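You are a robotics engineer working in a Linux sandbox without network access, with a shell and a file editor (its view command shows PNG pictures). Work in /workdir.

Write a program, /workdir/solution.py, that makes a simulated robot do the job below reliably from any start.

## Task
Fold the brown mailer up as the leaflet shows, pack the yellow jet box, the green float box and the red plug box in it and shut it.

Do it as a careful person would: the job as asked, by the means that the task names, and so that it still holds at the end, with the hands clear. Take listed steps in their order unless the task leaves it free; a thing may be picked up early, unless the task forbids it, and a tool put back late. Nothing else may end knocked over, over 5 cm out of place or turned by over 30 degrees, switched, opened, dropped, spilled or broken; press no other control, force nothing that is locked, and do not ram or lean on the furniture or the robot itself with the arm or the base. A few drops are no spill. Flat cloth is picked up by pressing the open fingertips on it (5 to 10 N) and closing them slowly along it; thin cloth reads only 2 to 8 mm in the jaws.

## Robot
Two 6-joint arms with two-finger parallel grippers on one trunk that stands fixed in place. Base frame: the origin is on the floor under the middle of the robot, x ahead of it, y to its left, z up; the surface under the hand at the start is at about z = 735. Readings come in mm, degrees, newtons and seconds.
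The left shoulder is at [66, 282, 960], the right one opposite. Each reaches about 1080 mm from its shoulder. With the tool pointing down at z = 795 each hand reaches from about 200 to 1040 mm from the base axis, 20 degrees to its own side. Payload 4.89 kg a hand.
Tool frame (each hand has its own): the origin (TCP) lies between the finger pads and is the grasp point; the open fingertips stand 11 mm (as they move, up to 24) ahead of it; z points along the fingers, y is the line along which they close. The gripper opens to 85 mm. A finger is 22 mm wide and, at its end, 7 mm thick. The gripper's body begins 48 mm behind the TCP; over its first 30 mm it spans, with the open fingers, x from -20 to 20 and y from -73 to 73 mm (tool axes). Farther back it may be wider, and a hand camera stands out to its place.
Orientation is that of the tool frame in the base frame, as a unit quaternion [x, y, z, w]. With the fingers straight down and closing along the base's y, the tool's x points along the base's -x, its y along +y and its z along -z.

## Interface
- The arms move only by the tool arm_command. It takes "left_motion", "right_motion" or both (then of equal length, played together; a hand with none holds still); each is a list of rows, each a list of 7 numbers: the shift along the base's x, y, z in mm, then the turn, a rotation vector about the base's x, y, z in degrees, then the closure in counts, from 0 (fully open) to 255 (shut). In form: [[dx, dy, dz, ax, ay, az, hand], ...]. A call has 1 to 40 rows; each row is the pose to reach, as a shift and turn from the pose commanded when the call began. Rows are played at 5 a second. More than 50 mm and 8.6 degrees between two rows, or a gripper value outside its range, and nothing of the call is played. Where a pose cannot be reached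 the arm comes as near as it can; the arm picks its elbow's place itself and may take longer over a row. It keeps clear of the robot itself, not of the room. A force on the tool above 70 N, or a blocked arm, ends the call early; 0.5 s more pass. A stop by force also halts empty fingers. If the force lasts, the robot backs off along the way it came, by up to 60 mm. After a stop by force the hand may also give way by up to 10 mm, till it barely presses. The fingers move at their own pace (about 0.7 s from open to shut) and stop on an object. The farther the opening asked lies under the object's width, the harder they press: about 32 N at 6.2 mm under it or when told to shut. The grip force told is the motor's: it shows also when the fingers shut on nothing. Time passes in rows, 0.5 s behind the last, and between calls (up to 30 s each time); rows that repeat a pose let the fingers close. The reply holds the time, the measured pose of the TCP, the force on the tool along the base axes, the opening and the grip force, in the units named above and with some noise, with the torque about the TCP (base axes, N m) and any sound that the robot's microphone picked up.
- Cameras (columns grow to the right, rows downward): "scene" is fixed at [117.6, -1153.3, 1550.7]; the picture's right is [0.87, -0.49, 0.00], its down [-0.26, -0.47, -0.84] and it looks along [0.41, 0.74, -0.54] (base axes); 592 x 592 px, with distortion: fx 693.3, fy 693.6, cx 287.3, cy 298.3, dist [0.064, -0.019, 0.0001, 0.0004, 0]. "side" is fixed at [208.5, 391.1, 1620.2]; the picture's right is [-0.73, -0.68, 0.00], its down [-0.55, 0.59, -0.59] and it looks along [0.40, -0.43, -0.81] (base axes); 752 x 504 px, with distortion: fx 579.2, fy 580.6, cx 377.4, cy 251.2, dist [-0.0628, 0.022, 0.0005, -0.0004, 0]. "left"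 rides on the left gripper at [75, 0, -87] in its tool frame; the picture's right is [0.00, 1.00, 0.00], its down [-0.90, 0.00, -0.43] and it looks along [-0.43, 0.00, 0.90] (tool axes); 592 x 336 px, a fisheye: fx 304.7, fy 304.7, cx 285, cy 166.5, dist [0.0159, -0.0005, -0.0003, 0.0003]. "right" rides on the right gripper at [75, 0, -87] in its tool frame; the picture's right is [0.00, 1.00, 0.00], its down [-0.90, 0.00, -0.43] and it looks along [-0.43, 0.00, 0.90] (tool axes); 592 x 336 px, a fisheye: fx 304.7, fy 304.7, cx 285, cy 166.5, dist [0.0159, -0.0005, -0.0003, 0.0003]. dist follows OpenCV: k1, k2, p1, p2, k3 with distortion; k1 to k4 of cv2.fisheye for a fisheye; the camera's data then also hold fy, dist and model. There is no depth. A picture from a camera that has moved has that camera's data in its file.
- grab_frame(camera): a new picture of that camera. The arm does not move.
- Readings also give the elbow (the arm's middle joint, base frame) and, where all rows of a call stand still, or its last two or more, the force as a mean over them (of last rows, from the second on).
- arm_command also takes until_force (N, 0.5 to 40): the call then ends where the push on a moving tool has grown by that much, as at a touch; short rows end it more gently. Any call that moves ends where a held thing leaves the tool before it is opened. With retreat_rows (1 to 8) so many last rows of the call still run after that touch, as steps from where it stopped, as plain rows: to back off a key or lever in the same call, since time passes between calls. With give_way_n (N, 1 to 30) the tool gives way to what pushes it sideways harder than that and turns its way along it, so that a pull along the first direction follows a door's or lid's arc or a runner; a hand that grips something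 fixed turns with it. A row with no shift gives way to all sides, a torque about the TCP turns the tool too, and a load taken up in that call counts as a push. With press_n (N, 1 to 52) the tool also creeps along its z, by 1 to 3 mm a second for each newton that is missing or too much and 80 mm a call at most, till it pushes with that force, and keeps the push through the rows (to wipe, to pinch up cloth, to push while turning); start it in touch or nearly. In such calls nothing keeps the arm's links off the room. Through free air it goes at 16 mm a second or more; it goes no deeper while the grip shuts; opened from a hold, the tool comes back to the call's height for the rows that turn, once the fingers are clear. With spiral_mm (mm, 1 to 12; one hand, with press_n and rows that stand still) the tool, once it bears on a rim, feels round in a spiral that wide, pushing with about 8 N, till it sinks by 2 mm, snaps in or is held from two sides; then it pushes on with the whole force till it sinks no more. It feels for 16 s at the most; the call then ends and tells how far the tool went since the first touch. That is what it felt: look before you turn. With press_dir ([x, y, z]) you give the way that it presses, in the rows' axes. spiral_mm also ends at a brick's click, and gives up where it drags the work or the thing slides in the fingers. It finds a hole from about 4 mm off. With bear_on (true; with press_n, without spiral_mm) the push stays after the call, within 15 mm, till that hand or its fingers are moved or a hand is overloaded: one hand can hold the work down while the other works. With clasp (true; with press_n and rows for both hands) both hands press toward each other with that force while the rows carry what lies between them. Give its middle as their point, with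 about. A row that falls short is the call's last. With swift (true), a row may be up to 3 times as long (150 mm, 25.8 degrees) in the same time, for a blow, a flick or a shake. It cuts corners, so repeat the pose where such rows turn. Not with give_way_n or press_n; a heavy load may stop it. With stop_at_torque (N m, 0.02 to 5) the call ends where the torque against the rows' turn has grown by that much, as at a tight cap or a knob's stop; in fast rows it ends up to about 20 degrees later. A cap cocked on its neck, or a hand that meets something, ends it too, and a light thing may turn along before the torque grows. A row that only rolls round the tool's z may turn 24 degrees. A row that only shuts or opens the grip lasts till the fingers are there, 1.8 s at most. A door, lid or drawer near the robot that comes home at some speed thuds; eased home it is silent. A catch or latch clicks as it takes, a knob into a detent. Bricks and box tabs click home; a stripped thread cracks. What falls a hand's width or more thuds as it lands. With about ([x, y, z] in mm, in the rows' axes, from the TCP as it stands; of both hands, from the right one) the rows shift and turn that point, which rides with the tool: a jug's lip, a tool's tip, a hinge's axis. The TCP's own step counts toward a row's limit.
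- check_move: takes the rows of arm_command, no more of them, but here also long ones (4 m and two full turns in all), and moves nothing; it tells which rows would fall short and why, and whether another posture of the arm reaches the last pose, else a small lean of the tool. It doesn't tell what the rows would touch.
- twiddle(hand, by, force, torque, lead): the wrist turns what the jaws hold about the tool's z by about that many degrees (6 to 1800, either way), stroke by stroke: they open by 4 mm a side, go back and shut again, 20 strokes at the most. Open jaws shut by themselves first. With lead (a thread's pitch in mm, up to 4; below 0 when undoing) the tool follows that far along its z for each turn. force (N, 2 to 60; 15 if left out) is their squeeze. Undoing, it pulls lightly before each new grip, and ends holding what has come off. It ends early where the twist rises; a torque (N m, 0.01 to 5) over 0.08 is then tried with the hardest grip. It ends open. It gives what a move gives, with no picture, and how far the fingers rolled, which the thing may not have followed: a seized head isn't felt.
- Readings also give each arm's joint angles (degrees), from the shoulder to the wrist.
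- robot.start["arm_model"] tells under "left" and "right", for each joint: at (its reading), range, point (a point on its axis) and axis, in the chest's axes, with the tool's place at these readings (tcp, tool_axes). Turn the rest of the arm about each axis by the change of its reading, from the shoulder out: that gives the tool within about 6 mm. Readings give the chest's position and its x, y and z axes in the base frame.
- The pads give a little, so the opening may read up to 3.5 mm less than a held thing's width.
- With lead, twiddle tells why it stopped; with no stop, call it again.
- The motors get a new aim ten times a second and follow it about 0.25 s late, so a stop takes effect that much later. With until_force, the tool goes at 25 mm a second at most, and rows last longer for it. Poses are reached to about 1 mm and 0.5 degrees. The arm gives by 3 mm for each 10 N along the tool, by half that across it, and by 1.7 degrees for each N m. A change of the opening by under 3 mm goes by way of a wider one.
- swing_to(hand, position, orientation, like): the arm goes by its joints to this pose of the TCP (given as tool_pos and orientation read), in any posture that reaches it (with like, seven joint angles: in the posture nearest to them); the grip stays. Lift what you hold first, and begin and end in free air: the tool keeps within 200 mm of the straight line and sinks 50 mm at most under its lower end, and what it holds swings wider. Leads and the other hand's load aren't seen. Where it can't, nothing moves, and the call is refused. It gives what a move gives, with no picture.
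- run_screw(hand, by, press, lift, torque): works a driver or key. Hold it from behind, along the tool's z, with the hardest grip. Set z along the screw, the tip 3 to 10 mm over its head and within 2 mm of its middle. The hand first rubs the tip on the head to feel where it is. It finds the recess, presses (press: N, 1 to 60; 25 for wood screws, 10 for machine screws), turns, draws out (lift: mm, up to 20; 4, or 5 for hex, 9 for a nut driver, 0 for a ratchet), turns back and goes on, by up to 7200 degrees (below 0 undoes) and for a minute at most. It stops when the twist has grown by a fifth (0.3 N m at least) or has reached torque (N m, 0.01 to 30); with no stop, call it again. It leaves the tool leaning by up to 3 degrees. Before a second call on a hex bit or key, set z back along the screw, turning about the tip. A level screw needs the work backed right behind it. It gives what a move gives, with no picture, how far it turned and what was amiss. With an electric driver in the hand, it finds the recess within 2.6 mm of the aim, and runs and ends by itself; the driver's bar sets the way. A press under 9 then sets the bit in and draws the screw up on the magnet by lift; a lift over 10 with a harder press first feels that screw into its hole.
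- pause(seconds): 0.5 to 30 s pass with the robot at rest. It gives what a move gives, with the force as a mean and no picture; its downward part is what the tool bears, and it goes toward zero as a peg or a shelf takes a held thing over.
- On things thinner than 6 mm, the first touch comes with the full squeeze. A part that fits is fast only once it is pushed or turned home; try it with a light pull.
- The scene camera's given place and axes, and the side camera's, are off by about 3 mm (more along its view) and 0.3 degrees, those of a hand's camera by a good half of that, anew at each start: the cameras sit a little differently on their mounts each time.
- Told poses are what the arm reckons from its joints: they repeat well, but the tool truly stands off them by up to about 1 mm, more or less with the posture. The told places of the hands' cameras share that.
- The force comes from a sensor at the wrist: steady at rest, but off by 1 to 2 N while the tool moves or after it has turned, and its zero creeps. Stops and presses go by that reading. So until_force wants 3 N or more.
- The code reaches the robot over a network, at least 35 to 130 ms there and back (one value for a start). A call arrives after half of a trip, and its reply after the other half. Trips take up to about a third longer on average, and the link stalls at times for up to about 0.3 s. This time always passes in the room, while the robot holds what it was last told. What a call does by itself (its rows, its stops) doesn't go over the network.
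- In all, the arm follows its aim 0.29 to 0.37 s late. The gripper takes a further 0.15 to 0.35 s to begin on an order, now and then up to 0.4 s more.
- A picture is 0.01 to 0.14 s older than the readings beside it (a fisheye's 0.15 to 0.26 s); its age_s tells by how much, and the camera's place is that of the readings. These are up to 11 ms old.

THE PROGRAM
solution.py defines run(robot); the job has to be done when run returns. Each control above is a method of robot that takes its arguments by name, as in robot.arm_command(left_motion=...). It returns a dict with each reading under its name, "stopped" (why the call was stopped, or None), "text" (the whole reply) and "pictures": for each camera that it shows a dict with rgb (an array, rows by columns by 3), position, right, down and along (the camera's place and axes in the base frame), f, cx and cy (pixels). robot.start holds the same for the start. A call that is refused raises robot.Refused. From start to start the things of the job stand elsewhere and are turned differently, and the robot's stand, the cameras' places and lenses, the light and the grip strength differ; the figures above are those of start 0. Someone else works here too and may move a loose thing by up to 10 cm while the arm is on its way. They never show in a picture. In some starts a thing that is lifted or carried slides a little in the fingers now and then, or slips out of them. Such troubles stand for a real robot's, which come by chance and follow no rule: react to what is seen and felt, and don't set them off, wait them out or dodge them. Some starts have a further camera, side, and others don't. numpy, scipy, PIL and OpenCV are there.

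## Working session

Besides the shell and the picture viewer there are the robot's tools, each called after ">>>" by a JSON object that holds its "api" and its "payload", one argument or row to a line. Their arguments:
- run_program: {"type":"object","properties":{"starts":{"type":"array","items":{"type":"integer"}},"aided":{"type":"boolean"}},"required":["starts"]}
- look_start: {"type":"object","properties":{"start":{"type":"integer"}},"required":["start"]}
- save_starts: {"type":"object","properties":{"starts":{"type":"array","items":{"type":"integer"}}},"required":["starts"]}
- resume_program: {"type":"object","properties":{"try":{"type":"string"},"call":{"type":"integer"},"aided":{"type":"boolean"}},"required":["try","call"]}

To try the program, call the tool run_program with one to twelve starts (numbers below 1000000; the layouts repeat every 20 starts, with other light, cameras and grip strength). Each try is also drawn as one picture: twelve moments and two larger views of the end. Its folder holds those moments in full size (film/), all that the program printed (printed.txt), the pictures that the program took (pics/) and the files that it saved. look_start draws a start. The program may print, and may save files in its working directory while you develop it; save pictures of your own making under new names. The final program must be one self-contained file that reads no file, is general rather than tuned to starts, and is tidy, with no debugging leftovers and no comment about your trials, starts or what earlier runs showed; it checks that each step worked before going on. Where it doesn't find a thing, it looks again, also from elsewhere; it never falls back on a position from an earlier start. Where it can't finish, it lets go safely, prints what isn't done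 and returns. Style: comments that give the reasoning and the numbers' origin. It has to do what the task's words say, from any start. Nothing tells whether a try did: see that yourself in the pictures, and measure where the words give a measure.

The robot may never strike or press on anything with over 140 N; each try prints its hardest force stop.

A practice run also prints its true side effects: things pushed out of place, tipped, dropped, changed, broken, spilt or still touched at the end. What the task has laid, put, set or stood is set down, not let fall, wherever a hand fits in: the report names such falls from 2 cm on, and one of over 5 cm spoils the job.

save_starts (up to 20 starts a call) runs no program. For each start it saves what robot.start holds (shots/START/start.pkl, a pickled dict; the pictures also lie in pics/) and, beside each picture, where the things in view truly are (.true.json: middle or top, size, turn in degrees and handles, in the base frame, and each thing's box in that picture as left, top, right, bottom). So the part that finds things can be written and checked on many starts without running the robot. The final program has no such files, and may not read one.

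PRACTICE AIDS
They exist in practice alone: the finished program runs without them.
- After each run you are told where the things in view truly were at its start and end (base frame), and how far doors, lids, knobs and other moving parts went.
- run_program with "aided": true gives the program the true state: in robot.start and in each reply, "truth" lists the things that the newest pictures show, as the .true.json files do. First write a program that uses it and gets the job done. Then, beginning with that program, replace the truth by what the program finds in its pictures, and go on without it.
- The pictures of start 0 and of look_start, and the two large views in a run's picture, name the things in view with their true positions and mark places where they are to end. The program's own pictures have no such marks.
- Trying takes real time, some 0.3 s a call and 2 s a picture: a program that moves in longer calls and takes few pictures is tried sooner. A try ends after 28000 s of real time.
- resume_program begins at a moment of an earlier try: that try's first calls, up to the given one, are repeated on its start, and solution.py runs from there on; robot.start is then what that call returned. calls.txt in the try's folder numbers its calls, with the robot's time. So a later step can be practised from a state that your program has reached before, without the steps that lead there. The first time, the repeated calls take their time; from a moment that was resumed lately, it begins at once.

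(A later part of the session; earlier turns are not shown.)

>>> {"api": "run_program", "payload": {
  "starts": [7,9,1,2,5,14],
  "aided": true
}}

```text
start 7: the program ran to its end; ended at 796 s after 393 calls; force stops 0; side effects: none; picture: runs/031_start7/film.png
truly, at the start (base frame, mm): brown mailer middle [640.0, -17.0, 736.0], turned 141.0 degrees; yellow jet box middle [795.0, 95.0, 743.0], turned -68.0 degrees; brown mailer inside top [638.0, -20.0, 738.0], turned 141.0 degrees; green float box middle [558.0, 214.0, 747.0], turned -175.0 degrees; red plug box middle [554.0, -410.0, 746.0], turned -62.0 degrees; mailer leaflet middle [833.0, -444.0, 868.0], turned -88.0 degrees; brown mailer right inner wall middle [490.0, 103.0, 736.0], turned to 0.0 degrees (shut 90.0, open 0.0); brown mailer right wall top middle [518.0, 81.0, 736.0], turned to 0.0 degrees (shut 90.0, open 0.0); brown mailer right front ear middle [609.0, 118.0, 736.0], turned to -0.0 degrees (shut 90.0, open 0.0); brown mailer right outer wall middle [546.0, 59.0, 736.0], turned to -0.0 degrees (shut 90.0, open 0.0); brown mailer left lid wing middle [611.0, -214.0, 736.0], turned to 0.0 degrees (shut 90.0, open 0.0); brown mailer left back ear middle [671.0, -151.0, 736.0], turned to 0.0 degrees (shut 90.0, open 0.0); brown mailer right back ear middle [502.0, -15.0, 736.0], turned to 0.0 degrees (shut 90.0, open 0.0); brown mailer front wall middle [694.0, 50.0, 736.0], turned to 0.0 degrees (shut 90.0, open 0.0); brown mailer tuck flap middle [482.0, -214.0, 736.0], turned to -0.0 degrees (shut 90.0, open 0.0); brown mailer left inner wall middle [790.0, -137.0, 736.0], turned to 0.0 degrees (shut 90.0, open 0.0)
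truly, at the end (base frame, mm): brown mailer middle [520.0, -5.0, 736.0], turned -96.0 degrees; yellow jet box middle [524.0, 11.0, 746.0], turned -6.0 degrees; brown mailer inside top [524.0, -5.0, 738.0], turned -96.0 degrees; green float box middle [525.0, 11.0, 767.0], turned 174.0 degrees; red plug box middle [521.0, -35.0, 749.0], turned -6.0 degrees; brown mailer left wall top middle [529.0, 80.0, 801.0], turned to 91.9 degrees (shut 90.0, open 0.0); brown mailer right wall top middle [511.0, -90.0, 802.0], turned to 89.0 degrees (shut 90.0, open 0.0); brown mailer left outer wall middle [530.0, 83.0, 769.0], turned to 89.6 degrees (shut 90.0, open 0.0); brown mailer left lid wing middle [533.0, 71.0, 775.0], turned to 90.9 degrees (shut 90.0, open 0.0); brown mailer right outer wall middle [511.0, -93.0, 769.0], turned to 89.6 degrees (shut 90.0, open 0.0); brown mailer left inner wall middle [529.0, 76.0, 769.0], turned to 87.5 degrees (shut 90.0, open 0.0); brown mailer left front ear middle [499.0, 83.0, 768.0], turned to 89.5 degrees (shut 90.0, open 0.0); brown mailer right lid wing middle [517.0, -82.0, 775.0], turned to 90.2 degrees (shut 90.0, open 0.0); brown mailer right inner wall middle [512.0, -86.0, 770.0], turned to 90.4 degrees (shut 90.0, open 0.0); brown mailer right front ear middle [481.0, -86.0, 768.0], turned to 89.5 degrees (shut 90.0, open 0.0); brown mailer left back ear middle [560.0, 76.0, 768.0], turned to 89.5 degrees (shut 90.0, open 0.0)
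truly, parts that move: brown mailer right inner wall turns from 90 (shut) to 0 (open) degrees: 0 at the start, 0 to 128.7 on the way, 90.4 at the end; brown mailer right wall top turns from 90 (shut) to 0 (open) degrees: 0 at the start, -1 to 90.4 on the way, 89 at the end; brown mailer right front ear turns from 90 (shut) to 0 (open) degrees: -0 at the start, -71.9 to 160.8 on the way, 89.5 at the end; brown mailer right outer wall turns from 90 (shut) to 0 (open) degrees: -0 at the start, -0 to 90.5 on the way, 89.6 at the end; brown mailer left lid wing turns from 90 (shut) to 0 (open) degrees: 0 at the start, 0 to 160.8 on the way, 90.9 at the end; brown mailer left back ear turns from 90 (shut) to 0 (open) degrees: 0 at the start, -73.4 to 157.2 on the way, 89.5 at the end; brown mailer right back ear turns from 90 (shut) to 0 (open) degrees: 0 at the start, -73.4 to 153.8 on the way, 89.5 at the end; brown mailer front wall turns from 90 (shut) to 0 (open) degrees: 0 at the start, 0 to 161.2 on the way, 89.6 at the end
The mailer is folded, packed and shut.

start 9: the program ran to its end; ended at 728 s after 362 calls; force stops 0; side effects: none; picture: runs/031_start9/film.png
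truly, at the start (base frame, mm): brown mailer middle [748.0, 52.0, 736.0], turned 130.0 degrees; yellow jet box middle [554.0, 302.0, 743.0], turned 82.0 degrees; brown mailer inside top [745.0, 50.0, 738.0], turned 130.0 degrees; green float box middle [672.0, 425.0, 747.0], turned -128.0 degrees; red plug box middle [562.0, -338.0, 746.0], turned 147.0 degrees; brown mailer tuck flap middle [553.0, -109.0, 736.0], turned to -0.0 degrees (shut 90.0, open 0.0); brown mailer right inner wall middle [625.0, 200.0, 736.0], turned to 0.0 degrees (shut 90.0, open 0.0); brown mailer lid middle [616.0, -57.0, 736.0], turned to -0.0 degrees (shut 90.0, open 0.0); brown mailer right wall top middle [648.0, 173.0, 736.0], turned to 0.0 degrees (shut 90.0, open 0.0); brown mailer left lid wing middle [680.0, -135.0, 736.0], turned to 0.0 degrees (shut 90.0, open 0.0); brown mailer right lid wing middle [551.0, 21.0, 736.0], turned to 0.0 degrees (shut 90.0, open 0.0); brown mailer right outer wall middle [671.0, 146.0, 736.0], turned to -0.0 degrees (shut 90.0, open 0.0); brown mailer back wall middle [681.0, -3.0, 736.0], turned to -0.0 degrees (shut 90.0, open 0.0); brown mailer right front ear middle [744.0, 190.0, 736.0], turned to -0.0 degrees (shut 90.0, open 0.0); brown mailer left back ear middle [752.0, -86.0, 736.0], turned to 0.0 degrees (shut 90.0, open 0.0); brown mailer right back ear middle [613.0, 82.0, 736.0], turned to 0.0 degrees (shut 90.0, open 0.0)
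truly, at the end (base frame, mm): brown mailer middle [564.0, 50.0, 736.0], turned -92.0 degrees; yellow jet box middle [567.0, 66.0, 746.0], turned -3.0 degrees; brown mailer inside top [568.0, 50.0, 738.0], turned -92.0 degrees; green float box middle [568.0, 66.0, 767.0], turned 178.0 degrees; red plug box middle [566.0, 20.0, 749.0], turned 177.0 degrees; brown mailer left wall top middle [568.0, 135.0, 801.0], turned to 92.9 degrees (shut 90.0, open 0.0); brown mailer right wall top middle [561.0, -35.0, 802.0], turned to 81.6 degrees (shut 90.0, open 0.0); brown mailer left outer wall middle [568.0, 138.0, 769.0], turned to 89.6 degrees (shut 90.0, open 0.0); brown mailer right outer wall middle [561.0, -39.0, 769.0], turned to 89.6 degrees (shut 90.0, open 0.0); brown mailer left lid wing middle [569.0, 127.0, 775.0], turned to 90.1 degrees (shut 90.0, open 0.0); brown mailer right lid wing middle [562.0, -27.0, 775.0], turned to 90.4 degrees (shut 90.0, open 0.0); brown mailer right inner wall middle [561.0, -31.0, 771.0], turned to 97.7 degrees (shut 90.0, open 0.0); brown mailer left front ear middle [537.0, 136.0, 768.0], turned to 89.5 degrees (shut 90.0, open 0.0); brown mailer left inner wall middle [567.0, 131.0, 769.0], turned to 86.5 degrees (shut 90.0, open 0.0); brown mailer right front ear middle [530.0, -34.0, 768.0], turned to 89.5 degrees (shut 90.0, open 0.0); brown mailer left back ear middle [597.0, 134.0, 767.0], turned to 89.5 degrees (shut 90.0, open 0.0)
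truly, parts that move: brown mailer tuck flap turns from 90 (shut) to 0 (open) degrees: -0 at the start, -11.1 to 120.3 on the way, 88.3 at the end; brown mailer right inner wall turns from 90 (shut) to 0 (open) degrees: 0 at the start, 0 to 136.4 on the way, 97.7 at the end; brown mailer lid turns from 90 (shut) to 0 (open) degrees: -0 at the start, -43.5 to 91.4 on the way, 91.3 at the end; brown mailer right wall top turns from 90 (shut) to 0 (open) degrees: 0 at the start, -0.9 to 83 on the way, 81.6 at the end; brown mailer left lid wing turns from 90 (shut) to 0 (open) degrees: 0 at the start, 0 to 159.5 on the way, 90.1 at the end; brown mailer right lid wing turns from 90 (shut) to 0 (open) degrees: 0 at the start, 0 to 160 on the way, 90.4 at the end; brown mailer right outer wall turns from 90 (shut) to 0 (open) degrees: -0 at the start, -0 to 90.4 on the way, 89.6 at the end; brown mailer back wall turns from 90 (shut) to 0 (open) degrees: -0 at the start, -0 to 161.4 on the way, 91.2 at the end
The mailer is folded, packed and shut.

start 1: the program ran to its end; ended at 582 s after 288 calls; force stops 0; side effects: none; picture: runs/031_start1/film.png
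truly, at the start (base frame, mm): brown mailer middle [734.0, 43.0, 736.0], turned -101.0 degrees; yellow jet box middle [776.0, 414.0, 743.0], turned 51.0 degrees; brown mailer inside top [738.0, 42.0, 738.0], turned -101.0 degrees; green float box middle [585.0, 207.0, 747.0], turned 27.0 degrees; red plug box middle [745.0, -287.0, 746.0], turned 130.0 degrees; brown mailer right inner wall middle [697.0, -145.0, 736.0], turned to 0.0 degrees (shut 90.0, open 0.0); brown mailer right wall top middle [704.0, -111.0, 736.0], turned to 0.0 degrees (shut 90.0, open 0.0); brown mailer right front ear middle [630.0, -47.0, 736.0], turned to -0.0 degrees (shut 90.0, open 0.0); brown mailer right outer wall middle [711.0, -75.0, 736.0], turned to -0.0 degrees (shut 90.0, open 0.0); brown mailer left front ear middle [671.0, 166.0, 736.0], turned to -0.0 degrees (shut 90.0, open 0.0); brown mailer left inner wall middle [771.0, 232.0, 736.0], turned to 0.0 degrees (shut 90.0, open 0.0); brown mailer left wall top middle [764.0, 197.0, 736.0], turned to 0.0 degrees (shut 90.0, open 0.0); brown mailer right back ear middle [797.0, -80.0, 736.0], turned to 0.0 degrees (shut 90.0, open 0.0); brown mailer left outer wall middle [757.0, 162.0, 736.0], turned to -0.0 degrees (shut 90.0, open 0.0); brown mailer front wall middle [649.0, 60.0, 736.0], turned to 0.0 degrees (shut 90.0, open 0.0); brown mailer back wall middle [819.0, 27.0, 736.0], turned to -0.0 degrees (shut 90.0, open 0.0)
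truly, at the end (base frame, mm): brown mailer middle [611.0, 42.0, 736.0], turned -93.0 degrees; yellow jet box middle [615.0, 58.0, 746.0], turned -3.0 degrees; brown mailer inside top [615.0, 42.0, 738.0], turned -93.0 degrees; green float box middle [615.0, 58.0, 767.0], turned -3.0 degrees; red plug box middle [614.0, 11.0, 749.0], turned 177.0 degrees; brown mailer left wall top middle [616.0, 127.0, 801.0], turned to 90.5 degrees (shut 90.0, open 0.0); brown mailer right wall top middle [607.0, -43.0, 801.0], turned to 90.6 degrees (shut 90.0, open 0.0); brown mailer left outer wall middle [616.0, 130.0, 769.0], turned to 89.6 degrees (shut 90.0, open 0.0); brown mailer left lid wing middle [617.0, 119.0, 775.0], turned to 90.2 degrees (shut 90.0, open 0.0); brown mailer right outer wall middle [606.0, -47.0, 769.0], turned to 89.6 degrees (shut 90.0, open 0.0); brown mailer left front ear middle [585.0, 128.0, 768.0], turned to 89.5 degrees (shut 90.0, open 0.0); brown mailer left inner wall middle [616.0, 123.0, 769.0], turned to 88.9 degrees (shut 90.0, open 0.0); brown mailer right lid wing middle [608.0, -35.0, 775.0], turned to 90.7 degrees (shut 90.0, open 0.0); brown mailer right front ear middle [576.0, -42.0, 768.0], turned to 89.5 degrees (shut 90.0, open 0.0); brown mailer right inner wall middle [607.0, -39.0, 769.0], turned to 88.8 degrees (shut 90.0, open 0.0); brown mailer left back ear middle [645.0, 125.0, 767.0], turned to 89.5 degrees (shut 90.0, open 0.0)
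truly, parts that move: brown mailer right inner wall turns from 90 (shut) to 0 (open) degrees: 0 at the start, 0 to 109.5 on the way, 88.8 at the end; brown mailer right wall top turns from 90 (shut) to 0 (open) degrees: 0 at the start, -0.8 to 94.2 on the way, 90.6 at the end; brown mailer right front ear turns from 90 (shut) to 0 (open) degrees: -0 at the start, -68.7 to 158.6 on the way, 89.5 at the end; brown mailer right outer wall turns from 90 (shut) to 0 (open) degrees: -0 at the start, -0 to 90.4 on the way, 89.6 at the end; brown mailer left front ear turns from 90 (shut) to 0 (open) degrees: -0 at the start, -68.7 to 160 on the way, 89.5 at the end; brown mailer left inner wall turns from 90 (shut) to 0 (open) degrees: 0 at the start, 0 to 109.5 on the way, 88.9 at the end; brown mailer left wall top turns from 90 (shut) to 0 (open) degrees: 0 at the start, -0.8 to 95.2 on the way, 90.5 at the end; brown mailer right back ear turns from 90 (shut) to 0 (open) degrees: 0 at the start, -72.3 to 155.7 on the way, 89.5 at the end
The mailer is folded, packed and shut.

start 2: the program ran to its end; ended at 631 s after 316 calls; force stops 0; side effects: none; picture: runs/031_start2/film.png
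truly, at the start (base frame, mm): brown mailer middle [700.0, 43.0, 736.0], turned -98.0 degrees; yellow jet box middle [862.0, 292.0, 743.0], turned 70.0 degrees; brown mailer inside top [704.0, 43.0, 738.0], turned -98.0 degrees; green float box middle [699.0, 459.0, 747.0], turned -29.0 degrees; red plug box middle [716.0, -252.0, 746.0], turned 12.0 degrees; brown mailer right front ear middle [601.0, -53.0, 736.0], turned to -0.0 degrees (shut 90.0, open 0.0); brown mailer right inner wall middle [674.0, -147.0, 736.0], turned to 0.0 degrees (shut 90.0, open 0.0); brown mailer left front ear middle [631.0, 162.0, 736.0], turned to -0.0 degrees (shut 90.0, open 0.0); brown mailer right wall top middle [679.0, -112.0, 736.0], turned to 0.0 degrees (shut 90.0, open 0.0); brown mailer left inner wall middle [726.0, 233.0, 736.0], turned to 0.0 degrees (shut 90.0, open 0.0); brown mailer right outer wall middle [684.0, -77.0, 736.0], turned to -0.0 degrees (shut 90.0, open 0.0); brown mailer left wall top middle [722.0, 198.0, 736.0], turned to 0.0 degrees (shut 90.0, open 0.0); brown mailer left outer wall middle [717.0, 163.0, 736.0], turned to -0.0 degrees (shut 90.0, open 0.0); brown mailer front wall middle [615.0, 55.0, 736.0], turned to 0.0 degrees (shut 90.0, open 0.0); brown mailer right back ear middle [770.0, -76.0, 736.0], turned to 0.0 degrees (shut 90.0, open 0.0); brown mailer left back ear middle [799.0, 139.0, 736.0], turned to 0.0 degrees (shut 90.0, open 0.0)
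truly, at the end (base frame, mm): brown mailer middle [655.0, 104.0, 736.0], turned -91.0 degrees; yellow jet box middle [659.0, 122.0, 746.0], turned -2.0 degrees; brown mailer inside top [659.0, 104.0, 738.0], turned -91.0 degrees; green float box middle [657.0, 120.0, 767.0], turned -1.0 degrees; red plug box middle [657.0, 72.0, 749.0], turned -3.0 degrees; brown mailer left wall top middle [657.0, 190.0, 802.0], turned to 89.9 degrees (shut 90.0, open 0.0); brown mailer right wall top middle [653.0, 19.0, 801.0], turned to 92.2 degrees (shut 90.0, open 0.0); brown mailer left outer wall middle [657.0, 193.0, 769.0], turned to 89.6 degrees (shut 90.0, open 0.0); brown mailer right outer wall middle [653.0, 16.0, 769.0], turned to 89.6 degrees (shut 90.0, open 0.0); brown mailer left lid wing middle [658.0, 181.0, 775.0], turned to 90.8 degrees (shut 90.0, open 0.0); brown mailer right lid wing middle [655.0, 27.0, 775.0], turned to 90.3 degrees (shut 90.0, open 0.0); brown mailer left front ear middle [627.0, 190.0, 768.0], turned to 89.5 degrees (shut 90.0, open 0.0); brown mailer left inner wall middle [657.0, 186.0, 770.0], turned to 89.5 degrees (shut 90.0, open 0.0); brown mailer right front ear middle [623.0, 20.0, 768.0], turned to 89.5 degrees (shut 90.0, open 0.0); brown mailer right inner wall middle [653.0, 23.0, 769.0], turned to 87.2 degrees (shut 90.0, open 0.0); brown mailer left back ear middle [687.0, 189.0, 767.0], turned to 89.5 degrees (shut 90.0, open 0.0)
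truly, parts that move: brown mailer right front ear turns from 90 (shut) to 0 (open) degrees: -0 at the start, -64.5 to 159.7 on the way, 89.5 at the end; brown mailer right inner wall turns from 90 (shut) to 0 (open) degrees: 0 at the start, 0 to 100.7 on the way, 87.2 at the end; brown mailer left front ear turns from 90 (shut) to 0 (open) degrees: -0 at the start, -64.5 to 158.6 on the way, 89.5 at the end; brown mailer right wall top turns from 90 (shut) to 0 (open) degrees: 0 at the start, -0.7 to 96.9 on the way, 92.2 at the end; brown mailer left inner wall turns from 90 (shut) to 0 (open) degrees: 0 at the start, 0 to 127.7 on the way, 89.5 at the end; brown mailer right outer wall turns from 90 (shut) to 0 (open) degrees: -0 at the start, -0 to 90.4 on the way, 89.6 at the end; brown mailer left wall top turns from 90 (shut) to 0 (open) degrees: 0 at the start, -0.8 to 91.5 on the way, 89.9 at the end; brown mailer left outer wall turns from 90 (shut) to 0 (open) degrees: -0 at the start, -0 to 90.4 on the way, 89.6 at the end
Could not lay the blank ready: the red plug box is not where it was last seen
Could not pack the yellow jet box: stopped in row 16 (left hand): the held thing left the tool; the commanded pose is now the measured one
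The mailer is folded, packed and shut.

start 5: the program ran to its end; ended at 649 s after 319 calls; force stops 0; side effects: none; picture: runs/031_start5/film.png
truly, at the start (base frame, mm): brown mailer middle [621.0, 161.0, 736.0], turned -134.0 degrees; yellow jet box middle [486.0, 317.0, 743.0], turned -45.0 degrees; brown mailer inside top [624.0, 158.0, 738.0], turned -134.0 degrees; green float box middle [640.0, 396.0, 747.0], turned -118.0 degrees; red plug box middle [552.0, -269.0, 746.0], turned 122.0 degrees; brown mailer left front ear middle [637.0, 298.0, 736.0], turned to -0.0 degrees (shut 90.0, open 0.0); brown mailer right back ear middle [606.0, 23.0, 736.0], turned to 0.0 degrees (shut 90.0, open 0.0); brown mailer front wall middle [560.0, 221.0, 736.0], turned to 0.0 degrees (shut 90.0, open 0.0); brown mailer right inner wall middle [487.0, 23.0, 736.0], turned to 0.0 degrees (shut 90.0, open 0.0); brown mailer right lid wing middle [673.0, -32.0, 736.0], turned to 0.0 degrees (shut 90.0, open 0.0); brown mailer right wall top middle [511.0, 49.0, 736.0], turned to 0.0 degrees (shut 90.0, open 0.0); brown mailer left wall top middle [731.0, 272.0, 736.0], turned to 0.0 degrees (shut 90.0, open 0.0); brown mailer right outer wall middle [537.0, 74.0, 736.0], turned to -0.0 degrees (shut 90.0, open 0.0); brown mailer left inner wall middle [756.0, 298.0, 736.0], turned to 0.0 degrees (shut 90.0, open 0.0); brown mailer left outer wall middle [706.0, 247.0, 736.0], turned to -0.0 degrees (shut 90.0, open 0.0); mailer leaflet middle [741.0, -347.0, 868.0], turned -89.0 degrees
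truly, at the end (base frame, mm): brown mailer middle [488.0, 97.0, 736.0], turned -93.0 degrees; yellow jet box middle [490.0, 114.0, 746.0], turned -4.0 degrees; brown mailer inside top [492.0, 97.0, 738.0], turned -93.0 degrees; green float box middle [491.0, 114.0, 767.0], turned 177.0 degrees; red plug box middle [490.0, 70.0, 749.0], turned 177.0 degrees; brown mailer left wall top middle [492.0, 182.0, 801.0], turned to 92.5 degrees (shut 90.0, open 0.0); brown mailer right wall top middle [484.0, 12.0, 801.0], turned to 91.9 degrees (shut 90.0, open 0.0); brown mailer left outer wall middle [492.0, 186.0, 769.0], turned to 89.6 degrees (shut 90.0, open 0.0); brown mailer right outer wall middle [484.0, 9.0, 769.0], turned to 89.6 degrees (shut 90.0, open 0.0); brown mailer left lid wing middle [494.0, 174.0, 775.0], turned to 90.2 degrees (shut 90.0, open 0.0); brown mailer right lid wing middle [486.0, 21.0, 775.0], turned to 90.8 degrees (shut 90.0, open 0.0); brown mailer left front ear middle [462.0, 184.0, 768.0], turned to 89.5 degrees (shut 90.0, open 0.0); brown mailer left inner wall middle [492.0, 179.0, 769.0], turned to 86.8 degrees (shut 90.0, open 0.0); brown mailer right front ear middle [454.0, 14.0, 768.0], turned to 89.5 degrees (shut 90.0, open 0.0); brown mailer right inner wall middle [484.0, 16.0, 769.0], turned to 87.5 degrees (shut 90.0, open 0.0); brown mailer left back ear middle [522.0, 181.0, 767.0], turned to 89.5 degrees (shut 90.0, open 0.0)
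truly, parts that move: brown mailer left front ear turns from 90 (shut) to 0 (open) degrees: -0 at the start, -72.8 to 160.2 on the way, 89.5 at the end; brown mailer right back ear turns from 90 (shut) to 0 (open) degrees: 0 at the start, -74 to 153.5 on the way, 89.5 at the end; brown mailer front wall turns from 90 (shut) to 0 (open) degrees: 0 at the start, 0 to 161.4 on the way, 89.7 at the end; brown mailer right inner wall turns from 90 (shut) to 0 (open) degrees: 0 at the start, 0 to 123 on the way, 87.5 at the end; brown mailer right lid wing turns from 90 (shut) to 0 (open) degrees: 0 at the start, 0 to 160.4 on the way, 90.8 at the end; brown mailer right wall top turns from 90 (shut) to 0 (open) degrees: 0 at the start, -0.9 to 93.2 on the way, 91.9 at the end; brown mailer left wall top turns from 90 (shut) to 0 (open) degrees: 0 at the start, -0.9 to 94.7 on the way, 92.5 at the end; brown mailer right outer wall turns from 90 (shut) to 0 (open) degrees: -0 at the start, -0 to 90.4 on the way, 89.6 at the end
The mailer is folded, packed and shut.

start 14: the program ran to its end; ended at 680 s after 335 calls; force stops 0; side effects: none; picture: runs/031_start14/film.png
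truly, at the start (base frame, mm): brown mailer middle [510.0, 83.0, 736.0], turned -90.0 degrees; yellow jet box middle [510.0, 402.0, 743.0], turned -81.0 degrees; brown mailer inside top [514.0, 83.0, 738.0], turned -90.0 degrees; green float box middle [678.0, 319.0, 747.0], turned -146.0 degrees; red plug box middle [494.0, -287.0, 746.0], turned -45.0 degrees; brown mailer left inner wall middle [509.0, 275.0, 736.0], turned to 0.0 degrees (shut 90.0, open 0.0); brown mailer left wall top middle [509.0, 240.0, 736.0], turned to 0.0 degrees (shut 90.0, open 0.0); brown mailer left outer wall middle [510.0, 204.0, 736.0], turned to -0.0 degrees (shut 90.0, open 0.0); brown mailer left front ear middle [425.0, 192.0, 736.0], turned to -0.0 degrees (shut 90.0, open 0.0); brown mailer left back ear middle [595.0, 192.0, 736.0], turned to 0.0 degrees (shut 90.0, open 0.0); brown mailer left lid wing middle [681.0, 184.0, 736.0], turned to 0.0 degrees (shut 90.0, open 0.0); mailer leaflet middle [747.0, -348.0, 868.0], turned -91.0 degrees; brown mailer right back ear middle [595.0, -25.0, 736.0], turned to 0.0 degrees (shut 90.0, open 0.0); brown mailer front wall middle [424.0, 83.0, 736.0], turned to -0.0 degrees (shut 90.0, open 0.0); brown mailer right lid wing middle [682.0, -17.0, 736.0], turned to 0.0 degrees (shut 90.0, open 0.0); brown mailer back wall middle [597.0, 83.0, 736.0], turned to -0.0 degrees (shut 90.0, open 0.0)
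truly, at the end (base frame, mm): brown mailer middle [522.0, 89.0, 736.0], turned -87.0 degrees; yellow jet box middle [524.0, 107.0, 746.0], turned 3.0 degrees; brown mailer inside top [526.0, 89.0, 738.0], turned -87.0 degrees; green float box middle [525.0, 107.0, 767.0], turned -177.0 degrees; brown mailer left wall top middle [518.0, 174.0, 802.0], turned to 87.7 degrees (shut 90.0, open 0.0); brown mailer right wall top middle [526.0, 4.0, 802.0], turned to 80.4 degrees (shut 90.0, open 0.0); brown mailer left outer wall middle [518.0, 177.0, 769.0], turned to 89.6 degrees (shut 90.0, open 0.0); brown mailer right outer wall middle [526.0, 1.0, 769.0], turned to 89.6 degrees (shut 90.0, open 0.0); brown mailer left lid wing middle [524.0, 166.0, 775.0], turned to 90.0 degrees (shut 90.0, open 0.0); brown mailer left inner wall middle [518.0, 170.0, 770.0], turned to 91.7 degrees (shut 90.0, open 0.0); brown mailer right lid wing middle [532.0, 13.0, 775.0], turned to 90.8 degrees (shut 90.0, open 0.0); brown mailer left front ear middle [488.0, 172.0, 768.0], turned to 89.5 degrees (shut 90.0, open 0.0); brown mailer right inner wall middle [526.0, 8.0, 771.0], turned to 98.9 degrees (shut 90.0, open 0.0); brown mailer right front ear middle [496.0, 2.0, 768.0], turned to 89.5 degrees (shut 90.0, open 0.0); brown mailer left back ear middle [550.0, 176.0, 769.0], turned to 89.5 degrees (shut 90.0, open 0.0); brown mailer right back ear middle [558.0, 5.0, 769.0], turned to 89.5 degrees (shut 90.0, open 0.0)
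truly, parts that move: brown mailer left inner wall turns from 90 (shut) to 0 (open) degrees: 0 at the start, 0 to 126.8 on the way, 91.7 at the end; brown mailer left wall top turns from 90 (shut) to 0 (open) degrees: 0 at the start, -0.9 to 89.1 on the way, 87.7 at the end; brown mailer left outer wall turns from 90 (shut) to 0 (open) degrees: -0 at the start, -0 to 90.4 on the way, 89.6 at the end; brown mailer left front ear turns from 90 (shut) to 0 (open) degrees: -0 at the start, -70 to 161 on the way, 89.5 at the end; brown mailer left back ear turns from 90 (shut) to 0 (open) degrees: 0 at the start, -74.4 to 153.1 on the way, 89.5 at the end; brown mailer left lid wing turns from 90 (shut) to 0 (open) degrees: 0 at the start, 0 to 159.1 on the way, 90 at the end; brown mailer right back ear turns from 90 (shut) to 0 (open) degrees: 0 at the start, -74.4 to 153.6 on the way, 89.5 at the end; brown mailer front wall turns from 90 (shut) to 0 (open) degrees: -0 at the start, -0 to 160.7 on the way, 89.9 at the end
Could not shut the lid: the lid crease stands at 15 degrees
Could not shut the lid: the lid crease stands at 29 degrees
ABORT shut the lid the lid crease stands at 14 degrees
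```

```bash
cd /workdir && cp -r src bak/src_031 && sed -n '/STEP 12 /,$p' runs/031_start14/log.txt | cut -c1-260 | head -90; grep -n "STEP\|LOOK" runs/031_start14/log.txt | head -40 | cut -c1-200
```

```text
STEP 12 fold the right wing try 0 call 233 real 686
234 fold_wing+10 t=462 |l[64,0,164] e[-0.1,-0.3,-0.5] F[2,-2,0] o85.2 
235 pinch_card+1 t=464 |l[64,0,163] e[-0.2,-0.3,-0.8] F[2,-2,0] o3.1 x=520 yaw=3 yel=[522,106,746,2,0] gre=[523,105,767,-177,0] red=[523,55,749,1,0] T=4
236 fold_wing+12 t=466 |r[92,-119,122] e[0.2,0.2,-0.0] F[0,1,-1] o0.0 x=521 yel=[523,106,747,2,0] gre=[524,105,767,-177,0] Lid=2
237 fold_wing+13 t=468 |r[40,-116,122] e[-0.3,-0.0,0.0] F[2,0,-1] o0.0 x=519 y=88 yaw=2 yel=[522,107,746,2,0] gre=[522,106,767,-178,0] red=[522,56,749,1,0] Rw=42
238 fold_wing+14 t=474 |r[38,-41,122] e[-0.1,-0.1,0.1] F[-2,2,0] o0.0 x=521 y=87 yel=[523,106,746,2,0] gre=[524,105,767,-178,0] red=[523,55,749,1,0] Rw=160
239 fold_wing+15 t=475 |r[27,-128,130] e[-0.3,-0.6,0.5] F[0,2,-1] o0.0 yel=[524,106,747,2,0] gre=[524,105,767,-177,0] red=[524,55,749,1,0] Rw=91
240 fold_wing+16 t=477 |l[64,0,163] e[0.0,-0.3,-0.6] F[2,-2,0] o60.5 x=522 yaw=3 yel=[524,106,746,2,0]
241 fold_wing+17 t=480 |l[-10,170,240] e[-0.3,-0.1,-0.4] F[2,-1,0] o85.2 |r[-10,-195,185] e[0.3,-0.0,0.3] F[1,2,0] o85.2 
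242 look+2 t=483 |l[-10,195,185] e[-0.3,-0.2,-0.5] F[1,1,0] o85.2 |r[-10,-195,185] e[0.2,0.2,0.4] F[0,1,0] o85.2 
LOOK [46, 47] x-0.9 y+0.7 yaw-0.6 Rfe=85/90 Rt=92/81 Ri=90/99 misfit=0.043
STEP 13 fold the left wing try 0 call 244 real 720
245 fold_wing+10 t=488 |r[64,0,164] e[-0.0,0.1,0.2] F[-3,4,0] o85.2 
246 pinch_card+1 t=490 |r[64,0,164] e[-0.0,-0.0,0.2] F[-1,3,0] o3.1 x=521 yaw=2 yel=[523,106,747,2,0] gre=[523,105,767,-178,0] red=[523,55,749,1,0]
247 fold_wing+12 t=492 |l[91,119,122] e[-0.4,0.0,-0.0] F[1,4,0] o0.0 yel=[523,106,746,2,0] gre=[524,105,767,-178,0]
248 fold_wing+13 t=494 |l[41,116,122] e[0.2,-0.1,-0.1] F[4,4,-1] o0.0 x=519 y=86 yaw=3 yel=[520,104,747,3,0] gre=[521,104,767,-177,0] red=[521,54,749,2,0] Lw=40
249 fold_wing+14 t=500 |l[38,40,122] e[-0.6,0.1,0.1] F[-1,2,-2] o0.0 yel=[521,105,747,2,0] gre=[522,104,767,-177,0] red=[522,55,749,2,0] Lw=159
250 fold_wing+15 t=501 |l[27,127,130] e[-0.4,-0.1,0.2] F[2,3,0] o0.0 x=520 y=87 yaw=2 yel=[522,106,747,2,0] gre=[523,105,767,-178,0] red=[522,55,749,1,0] Lw=90
251 fold_wing+16 t=503 |r[64,0,164] e[-0.0,0.1,0.1] F[-2,4,0] o60.0 yel=[522,106,746,2,0]
252 fold_wing+17 t=506 |l[-10,195,185] e[-0.3,-0.1,0.2] F[1,2,0] o85.2 |r[-10,-170,241] e[-0.0,0.1,0.5] F[-1,3,0] o84.7 
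253 look+2 t=509 |l[-10,195,185] e[-0.3,-0.3,0.2] F[0,1,0] o85.2 |r[-10,-195,186] e[0.2,0.0,0.5] F[-1,1,-1] o84.7 
LOOK [48, 49] x-0.4 y+0.9 yaw+0.5 Lt=92/88 Rfe=85/90 Rt=92/81 Ri=90/99 misfit=0.050
STEP 14 fold the tuck try 0 call 255 real 753
256 hold_ridge+3 t=514 |r[-6,-92,61] e[0.4,0.8,8.0] F[-5,3,17] o56.4 
257 fold_tuck+10 t=518 |l[62,-1,204] e[-0.6,-0.8,0.3] F[2,-2,0] o85.2 
258 pinch_card+1 t=520 |l[62,0,204] e[-0.6,0.3,0.7] F[3,-2,0] o2.9 yaw=3 yel=[522,106,747,2,0] gre=[523,105,767,-177,0]
259 fold_tuck+12 t=525 |l[110,0,144] e[-0.0,0.2,2.4] F[0,-6,3] o3.1 x=521 yaw=2 yel=[523,106,746,2,0] gre=[523,105,767,-178,0] red=[523,55,749,1,0] Lid=-43 T=121
260 fold_tuck+13 t=527 |l[58,0,186] e[-0.5,0.4,0.6] F[2,-6,2] o3.1 x=520 yel=[522,106,746,2,0] Lid=-7 T=72
261 fold_tuck+14 t=529 |l[58,1,185] e[-0.7,0.6,-0.5] F[1,-6,-1] o40.1 Lid=-16 T=67
262 fold_tuck+15 t=532 |l[-10,170,225] e[-0.3,-0.2,0.3] F[1,-1,-1] o40.1 
263 lift_spread+2 t=534 |r[-6,-93,103] e[-0.4,0.1,0.1] F[-3,4,0] o67.2 
264 look+2 t=537 |l[-10,195,185] e[0.1,0.2,-0.3] F[0,2,0] o84.7 |r[-10,-195,185] e[0.3,-0.4,0.1] F[0,1,-1] o85.2 
LOOK [50, 51] x+0.3 y+0.9 yaw+0.5 Lfe=84/90 Lt=92/88 Rfe=84/90 Rt=92/81 Ri=90/99 misfit=0.056
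STEP 15 shut the lid try 0 call 266 real 791
267 hold_ridge+3 t=543 |r[-6,-93,60] e[0.4,-0.1,6.9] F[-6,2,16] o57.6 x=521 y=88 yaw=3 yel=[523,106,746,3,0] gre=[524,105,767,-177,0] red=[524,55,749,2,0]
268 shut_lid+17 t=548 |l[119,0,192] e[-1.1,0.1,0.0] F[2,-1,0] o55.9 x=522 gre=[524,106,767,-177,0] red=[524,56,749,2,0]
269 shut_lid+18 t=551 |l[81,0,157] e[-0.4,-0.3,0.8] F[3,-1,2] o55.9 Lid=-9 T=102
270 shut_lid+19 t=553 |l[38,0,151] e[-0.1,0.2,0.8] F[3,1,3] o38.9 yel=[523,107,746,3,0] Lid=11 T=106
271 shut_lid+21 t=558 |l[-22,0,84] e[-1.5,-0.2,-0.3] F[-1,-4,2] o42.0 Lid=72 T=103
272 shut_lid+22 t=560 |l[-43,0,74] e[-0.1,0.0,0.8] F[5,-2,2] o81.1 T=100
273 shut_lid+23 t=564 |l[-48,0,53] e[-0.9,-0.1,0.8] F[2,-2,4] o80.9 Lid=96 T=83
274 shut_lid+24 t=565 |l[-48,0,112] e[-1.0,-0.3,0.0] F[2,-2,0] o80.4 yel=[524,107,746,3,0] B=87
275 lift_spread+2 t=566 |r[-6,-93,103] e[0.2,-0.3,-0.2] F[-3,4,-1] o66.7 
276 look+2 t=570 |l[-10,195,185] e[-0.1,-0.0,0.0] F[1,1,-1] o85.2 |r[-10,-195,185] e[-0.1,-0.4,-0.1] F[0,2,-1] o85.2 
LOOK [52, 53] x-0.7 y+1.3 yaw-0.0 Lid=87/96 T=90/84 Lfe=85/90 Lbe=85/90 Lt=93/88 Rfe=84/90 Rt=93/80 Ri=90/99 misfit=0.010
279 look+2 t=573 |l[0,210,70] e[0.2,0.1,-0.1] F[2,4,-1] o40.1 |r[1,-210,70] e[0.8,0.2,0.1] F[0,1,-1] o40.1 
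LOOK [54, 55] x-0.5 y-0.5 yaw-0.3 Lid=15/96 T=91/84 Lfe=84/90 Lbe=85/90 Rfe=83/90 Rt=90/80 Ri=90/99 misfit=0.057
282 shut_lid+29 t=575 |l[-11,195,184] e[-0.8,-0.2,-0.6] F[0,1,0] o85.2 |r[-10,-195,185] e[-0.4,-0.5,0.4] F[0,1,0] o84.7 
SETBACK shut the lid the lid crease stands at 15 degrees
283 let_go+7 t=576 |l[-11,195,185] e[0.1,0.1,0.1] F[1,2,0] o85.2 
284 let_go+8 t=578 |l[-11,213,241] e[-0.6,0.1,-0.1] F[1,1,-1] o85.2 
285 let_go+9 t=579 |l[-11,213,300] e[-0.5,-0.5,-0.7] F[1,2,-1] o85.2 
286 let_go+7 t=580 |r[-10,-195,185] e[-0.1,0.0,0.0] F[0,0,0] o84.7 
287 let_go+8 t=582 |r[-10,-214,242] e[0.0,-0.1,-0.2] F[0,1,0] o84.7 
288 let_go+9 t=583 |r[-11,-214,301] e[-0.2,0.1,-0.3] F[0,1,-1] o84.7 
289 let_go+12 t=584 |l[1,215,300] e[0.3,-0.4,0.4] F[0,0,0] o85.2 |r[-20,-214,301] e[0.0,0.2,0.6] F[0,0,0] o84.7 
290 look+2 t=586 |l[-10,195,185] e[0.1,-0.2,-0.4] F[1,1,0] o85.2 |r[-10,-195,185] e[-0.0,-0.2,0.0] F[0,1,0] o84.7 
LOOK [56, 57] x-0.4 y+1.3 yaw-0.1 Lid=119/96 T=91/84 Lfe=84/90 Lbe=83/90 Lo=98/90 Lt=-15/88 Rfe=84/90 Rbe=83/90 Ro=97/90 Rt=-15/80 Ri=88/99 misfit=0.011
STEP 15 shut the lid try 1 call 292 real 855
293 hold_ridge+3 t=596 |r[-5,-92,61] e[0.9,0.7,8.0] F[-4,4,18] o56.4 
294 shut_lid+17 t=601 |l[119,0,192] e[-0.4,-0.4,-0.2] F[3,-1,0] o55.9 
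295 shut_lid+18 t=603 |l[81,-1,156] e[-0.3,-0.5,-0.5] F[3,-1,1] o55.9 
296 shut_lid+19 t=605 |l[38,0,150] e[-0.5,-0.1,0.3] F[3,-1,1] o37.9 
297 shut_lid+21 t=609 |l[-21,0,85] e[-0.3,-0.3,0.1] F[1,-3,0] o37.9 
298 shut_lid+22 t=612 |l[-44,-1,74] e[-0.9,-0.6,0.1] F[2,-2,0] o80.4 
299 shut_lid+23 t=615 |l[-46,-1,53] e[0.7,-0.7,1.0] F[1,-2,3] o80.4 
300 shut_lid+24 t=617 |l[-48,0,111] e[-0.9,-0.4,-0.9] F[2,-2,0] o80.4 gre=[525,106,767,-177,0]
301 lift_spread+2 t=619 |r[-6,-93,103] e[-0.3,-0.2,-0.3] F[-2,5,-1] o67.2 
302 look+2 t=622 |l[-11,195,184] e[-0.5,-0.3,-0.7] F[0,1,0] o85.2 |r[-10,-195,185] e[-0.0,-0.1,-0.5] F[0,1,-1] o85.2 
LOOK [58, 59] x-0.5 y+1.2 yaw+0.0 Lid=87/96 T=90/84 Lfe=83/90 Lbe=82/90 Lo=97/90 Lt=-14/88 Rfe=84/90 Rbe=82/90 Ro=97/90 Rt=-14/80 Ri=88/99 misfit=0.011
305 look+2 t=625 |l[0,210,69] e[-0.3,-0.5,-0.7] F[1,4,-1] o39.6 |r[0,-210,70] e[0.4,-0.3,0.0] F[-1,1,-1] o40.1 
LOOK [60, 61] x-0.2 y-0.2 yaw-0.2 Lid=29/96 T=90/84 Lfe=82/90 Lbe=82/90 Lo=108/90 Lt=-14/88 Li=86/92 Rfe=83/90 Rbe=82/90 Ro=107/90 Rt=-13/80 Ri=87/99 misfit=0.056
308 shut_lid+29 t=627 |l[-11,195,184] e[-0.6,0.1,-0.8] F[1,2,0] o84.7 |r[-10,-195,185] e[-0.4,-0.1,0.4] F[0,1,0] o85.2 
SETBACK shut the lid the lid crease stands at 29 degrees
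309 let_go+7 t=629 |l[-10,195,184] e[0.1,-0.4,-0.4] F[0,2,0] o84.7 
310 let_go+8 t=630 |l[-11,214,241] e[-0.2,0.1,-0.8] F[0,1,0] o84.7 
311 let_go+9 t=631 |l[-11,214,301] e[-0.6,0.3,-0.3] F[1,2,-1] o84.7 
312 let_go+7 t=633 |r[-10,-195,186] e[-0.1,-0.1,0.0] F[0,1,0] o85.2 
313 let_go+8 t=634 |r[-10,-214,243] e[0.3,-0.3,0.0] F[0,0,-1] o85.2 
314 let_go+9 t=636 |r[-10,-214,302] e[-0.0,-0.1,0.6] F[0,1,0] o85.2 
315 let_go+12 t=637 |l[1,215,300] e[-0.1,-0.7,-0.2] F[0,0,-1] o84.7 |r[-21,-214,300] e[-0.0,0.1,0.2] F[0,0,0] o85.2 
316 look+2 t=639 |l[-10,195,185] e[-0.5,-0.2,-0.3] F[0,2,-1] o84.7 |r[-10,-196,185] e[-0.4,-0.6,0.2] F[-1,1,1] o85.2 
LOOK [62, 63] x-0.3 y+1.4 yaw-0.0 Lid=102/96 T=90/84 Lfe=83/90 Lbe=82/90 Lo=97/90 Lt=-12/88 Li=86/92 Rfe=83/90 Rbe=82/90 Ro=97/90 Rt=-13/80 Ri=86/99 misfit=0.011
STEP 15 shut the lid try 2 call 318 real 920
319 hold_ridge+3 t=649 |r[-6,-92,61] e[0.3,0.3,7.8] F[-4,3,19] o56.4 
320 shut_lid+17 t=654 |l[119,0,192] e[-0.8,-0.2,0.1] F[3,-1,1] o55.9 y=89
321 shut_lid+18 t=656 |l[81,-1,156] e[-0.4,-1.1,-0.6] F[2,-1,0] o55.9 gre=[524,106,767,-177,0]
322 shut_lid+19 t=658 |l[38,0,150] e[-0.9,-0.3,-0.0] F[2,-1,1] o37.9 gre=[525,106,767,-177,0]
323 shut_lid+21 t=662 |l[-21,-1,84] e[-0.3,-0.7,0.0] F[2,-4,0] o37.9 gre=[525,107,767,-177,0] red=[524,57,749,2,0]
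324 shut_lid+22 t=665 |l[-43,0,73] e[-0.2,-0.1,-0.2] F[2,-2,0] o80.4 
1:STEP 0 lay the blank ready try 0 call 0 real 0
5:LOOK [0, 1, 2, 3] x-0.4 y-1.1 yaw+0.2  misfit=0.008
37:LOOK [8, 9] x-0.4 y-0.6 yaw+0.2  misfit=0.002
42:LOOK [10, 11] x-0.5 y-0.5 yaw-0.2  misfit=0.002
46:LOOK [12, 13, 14, 15, 16, 17] x-0.5 y+0.8 yaw-0.2  misfit=0.007
48:STEP 1 raise the back wall try 0 call 55 real 105
61:LOOK [18, 19] x-0.9 y+0.2 yaw+0.2  misfit=0.021
62:STEP 2 raise the front wall try 0 call 69 real 161
68:LOOK [20, 21] x-0.5 y+0.4 yaw+0.5  misfit=0.022
69:STEP 3 square the back wall try 0 call 76 real 180
77:LOOK [22, 23] x-0.6 y+0.6 yaw+0.6  misfit=0.023
78:STEP 4 square the front wall try 0 call 85 real 219
86:LOOK [24, 25] x-1.0 y-0.3 yaw+0.6  misfit=0.026
87:STEP 5 fold the left ears in try 0 call 94 real 257
101:LOOK [26, 27] x-0.6 y+0.3 yaw-0.3 T=6/11 misfit=0.023
102:STEP 6 fold the right ears in try 0 call 109 real 312
116:LOOK [28, 29] x-0.2 y+0.7 yaw-0.0  misfit=0.023
117:STEP 7 lock the right side wall try 0 call 124 real 364
143:LOOK [30, 31] x-0.8 y+0.3 yaw+0.3 Rt=90/81 Ri=90/98 misfit=0.028
144:STEP 8 lock the left side wall try 0 call 151 real 462
171:LOOK [32, 33] x-0.8 y+0.3 yaw+0.6 Lbe=85/89 Rt=91/81 Ri=90/99 misfit=0.036
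172:STEP 9 pack the red plug box try 0 call 179 real 577
189:LOOK [36, 37] x-0.5 y+0.6 yaw+0.5 Lbe=85/89 Rt=91/81 Ri=90/99 misfit=0.037
190:STEP 10 pack the yellow jet box try 0 call 197 real 614
207:LOOK [40, 41] x-0.5 y+0.7 yaw+0.6 Lbe=85/89 Rt=91/81 Ri=90/99 misfit=0.036
208:STEP 11 pack the green float box try 0 call 215 real 651
225:LOOK [44, 45] x-0.5 y+0.8 yaw+0.5 Rfe=85/90 Rt=91/81 Ri=90/99 misfit=0.043
226:STEP 12 fold the right wing try 0 call 233 real 686
236:LOOK [46, 47] x-0.9 y+0.7 yaw-0.6 Rfe=85/90 Rt=92/81 Ri=90/99 misfit=0.043
237:STEP 13 fold the left wing try 0 call 244 real 720
247:LOOK [48, 49] x-0.4 y+0.9 yaw+0.5 Lt=92/88 Rfe=85/90 Rt=92/81 Ri=90/99 misfit=0.050
248:STEP 14 fold the tuck try 0 call 255 real 753
258:LOOK [50, 51] x+0.3 y+0.9 yaw+0.5 Lfe=84/90 Lt=92/88 Rfe=84/90 Rt=92/81 Ri=90/99 misfit=0.056
259:STEP 15 shut the lid try 0 call 266 real 791
270:LOOK [52, 53] x-0.7 y+1.3 yaw-0.0 Lid=87/96 T=90/84 Lfe=85/90 Lbe=85/90 Lt=93/88 Rfe=84/90 Rt=93/80 Ri=90/99 misfit=0.010
272:LOOK [54, 55] x-0.5 y-0.5 yaw-0.3 Lid=15/96 T=91/84 Lfe=84/90 Lbe=85/90 Rfe=83/90 Rt=90/80 Ri=90/99 misfit=0.057
283:LOOK [56, 57] x-0.4 y+1.3 yaw-0.1 Lid=119/96 T=91/84 Lfe=84/90 Lbe=83/90 Lo=98/90 Lt=-15/88 Rfe=84/90 Rbe=83/90 Ro=97/90 Rt=-15/80 Ri=88/99 misfit=0.011
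284:STEP 15 shut the lid try 1 call 292 real 855
295:LOOK [58, 59] x-0.5 y+1.2 yaw+0.0 Lid=87/96 T=90/84 Lfe=83/90 Lbe=82/90 Lo=97/90 Lt=-14/88 Rfe=84/90 Rbe=82/90 Ro=97/90 Rt=-14/80 Ri=88/99 misfit=0.011
297:LOOK [60, 61] x-0.2 y-0.2 yaw-0.2 Lid=29/96 T=90/84 Lfe=82/90 Lbe=82/90 Lo=108/90 Lt=-14/88 Li=86/92 Rfe=83/90 Rbe=82/90 Ro=107/90 Rt=-13/80 Ri=87/99 misfit=0.056
```

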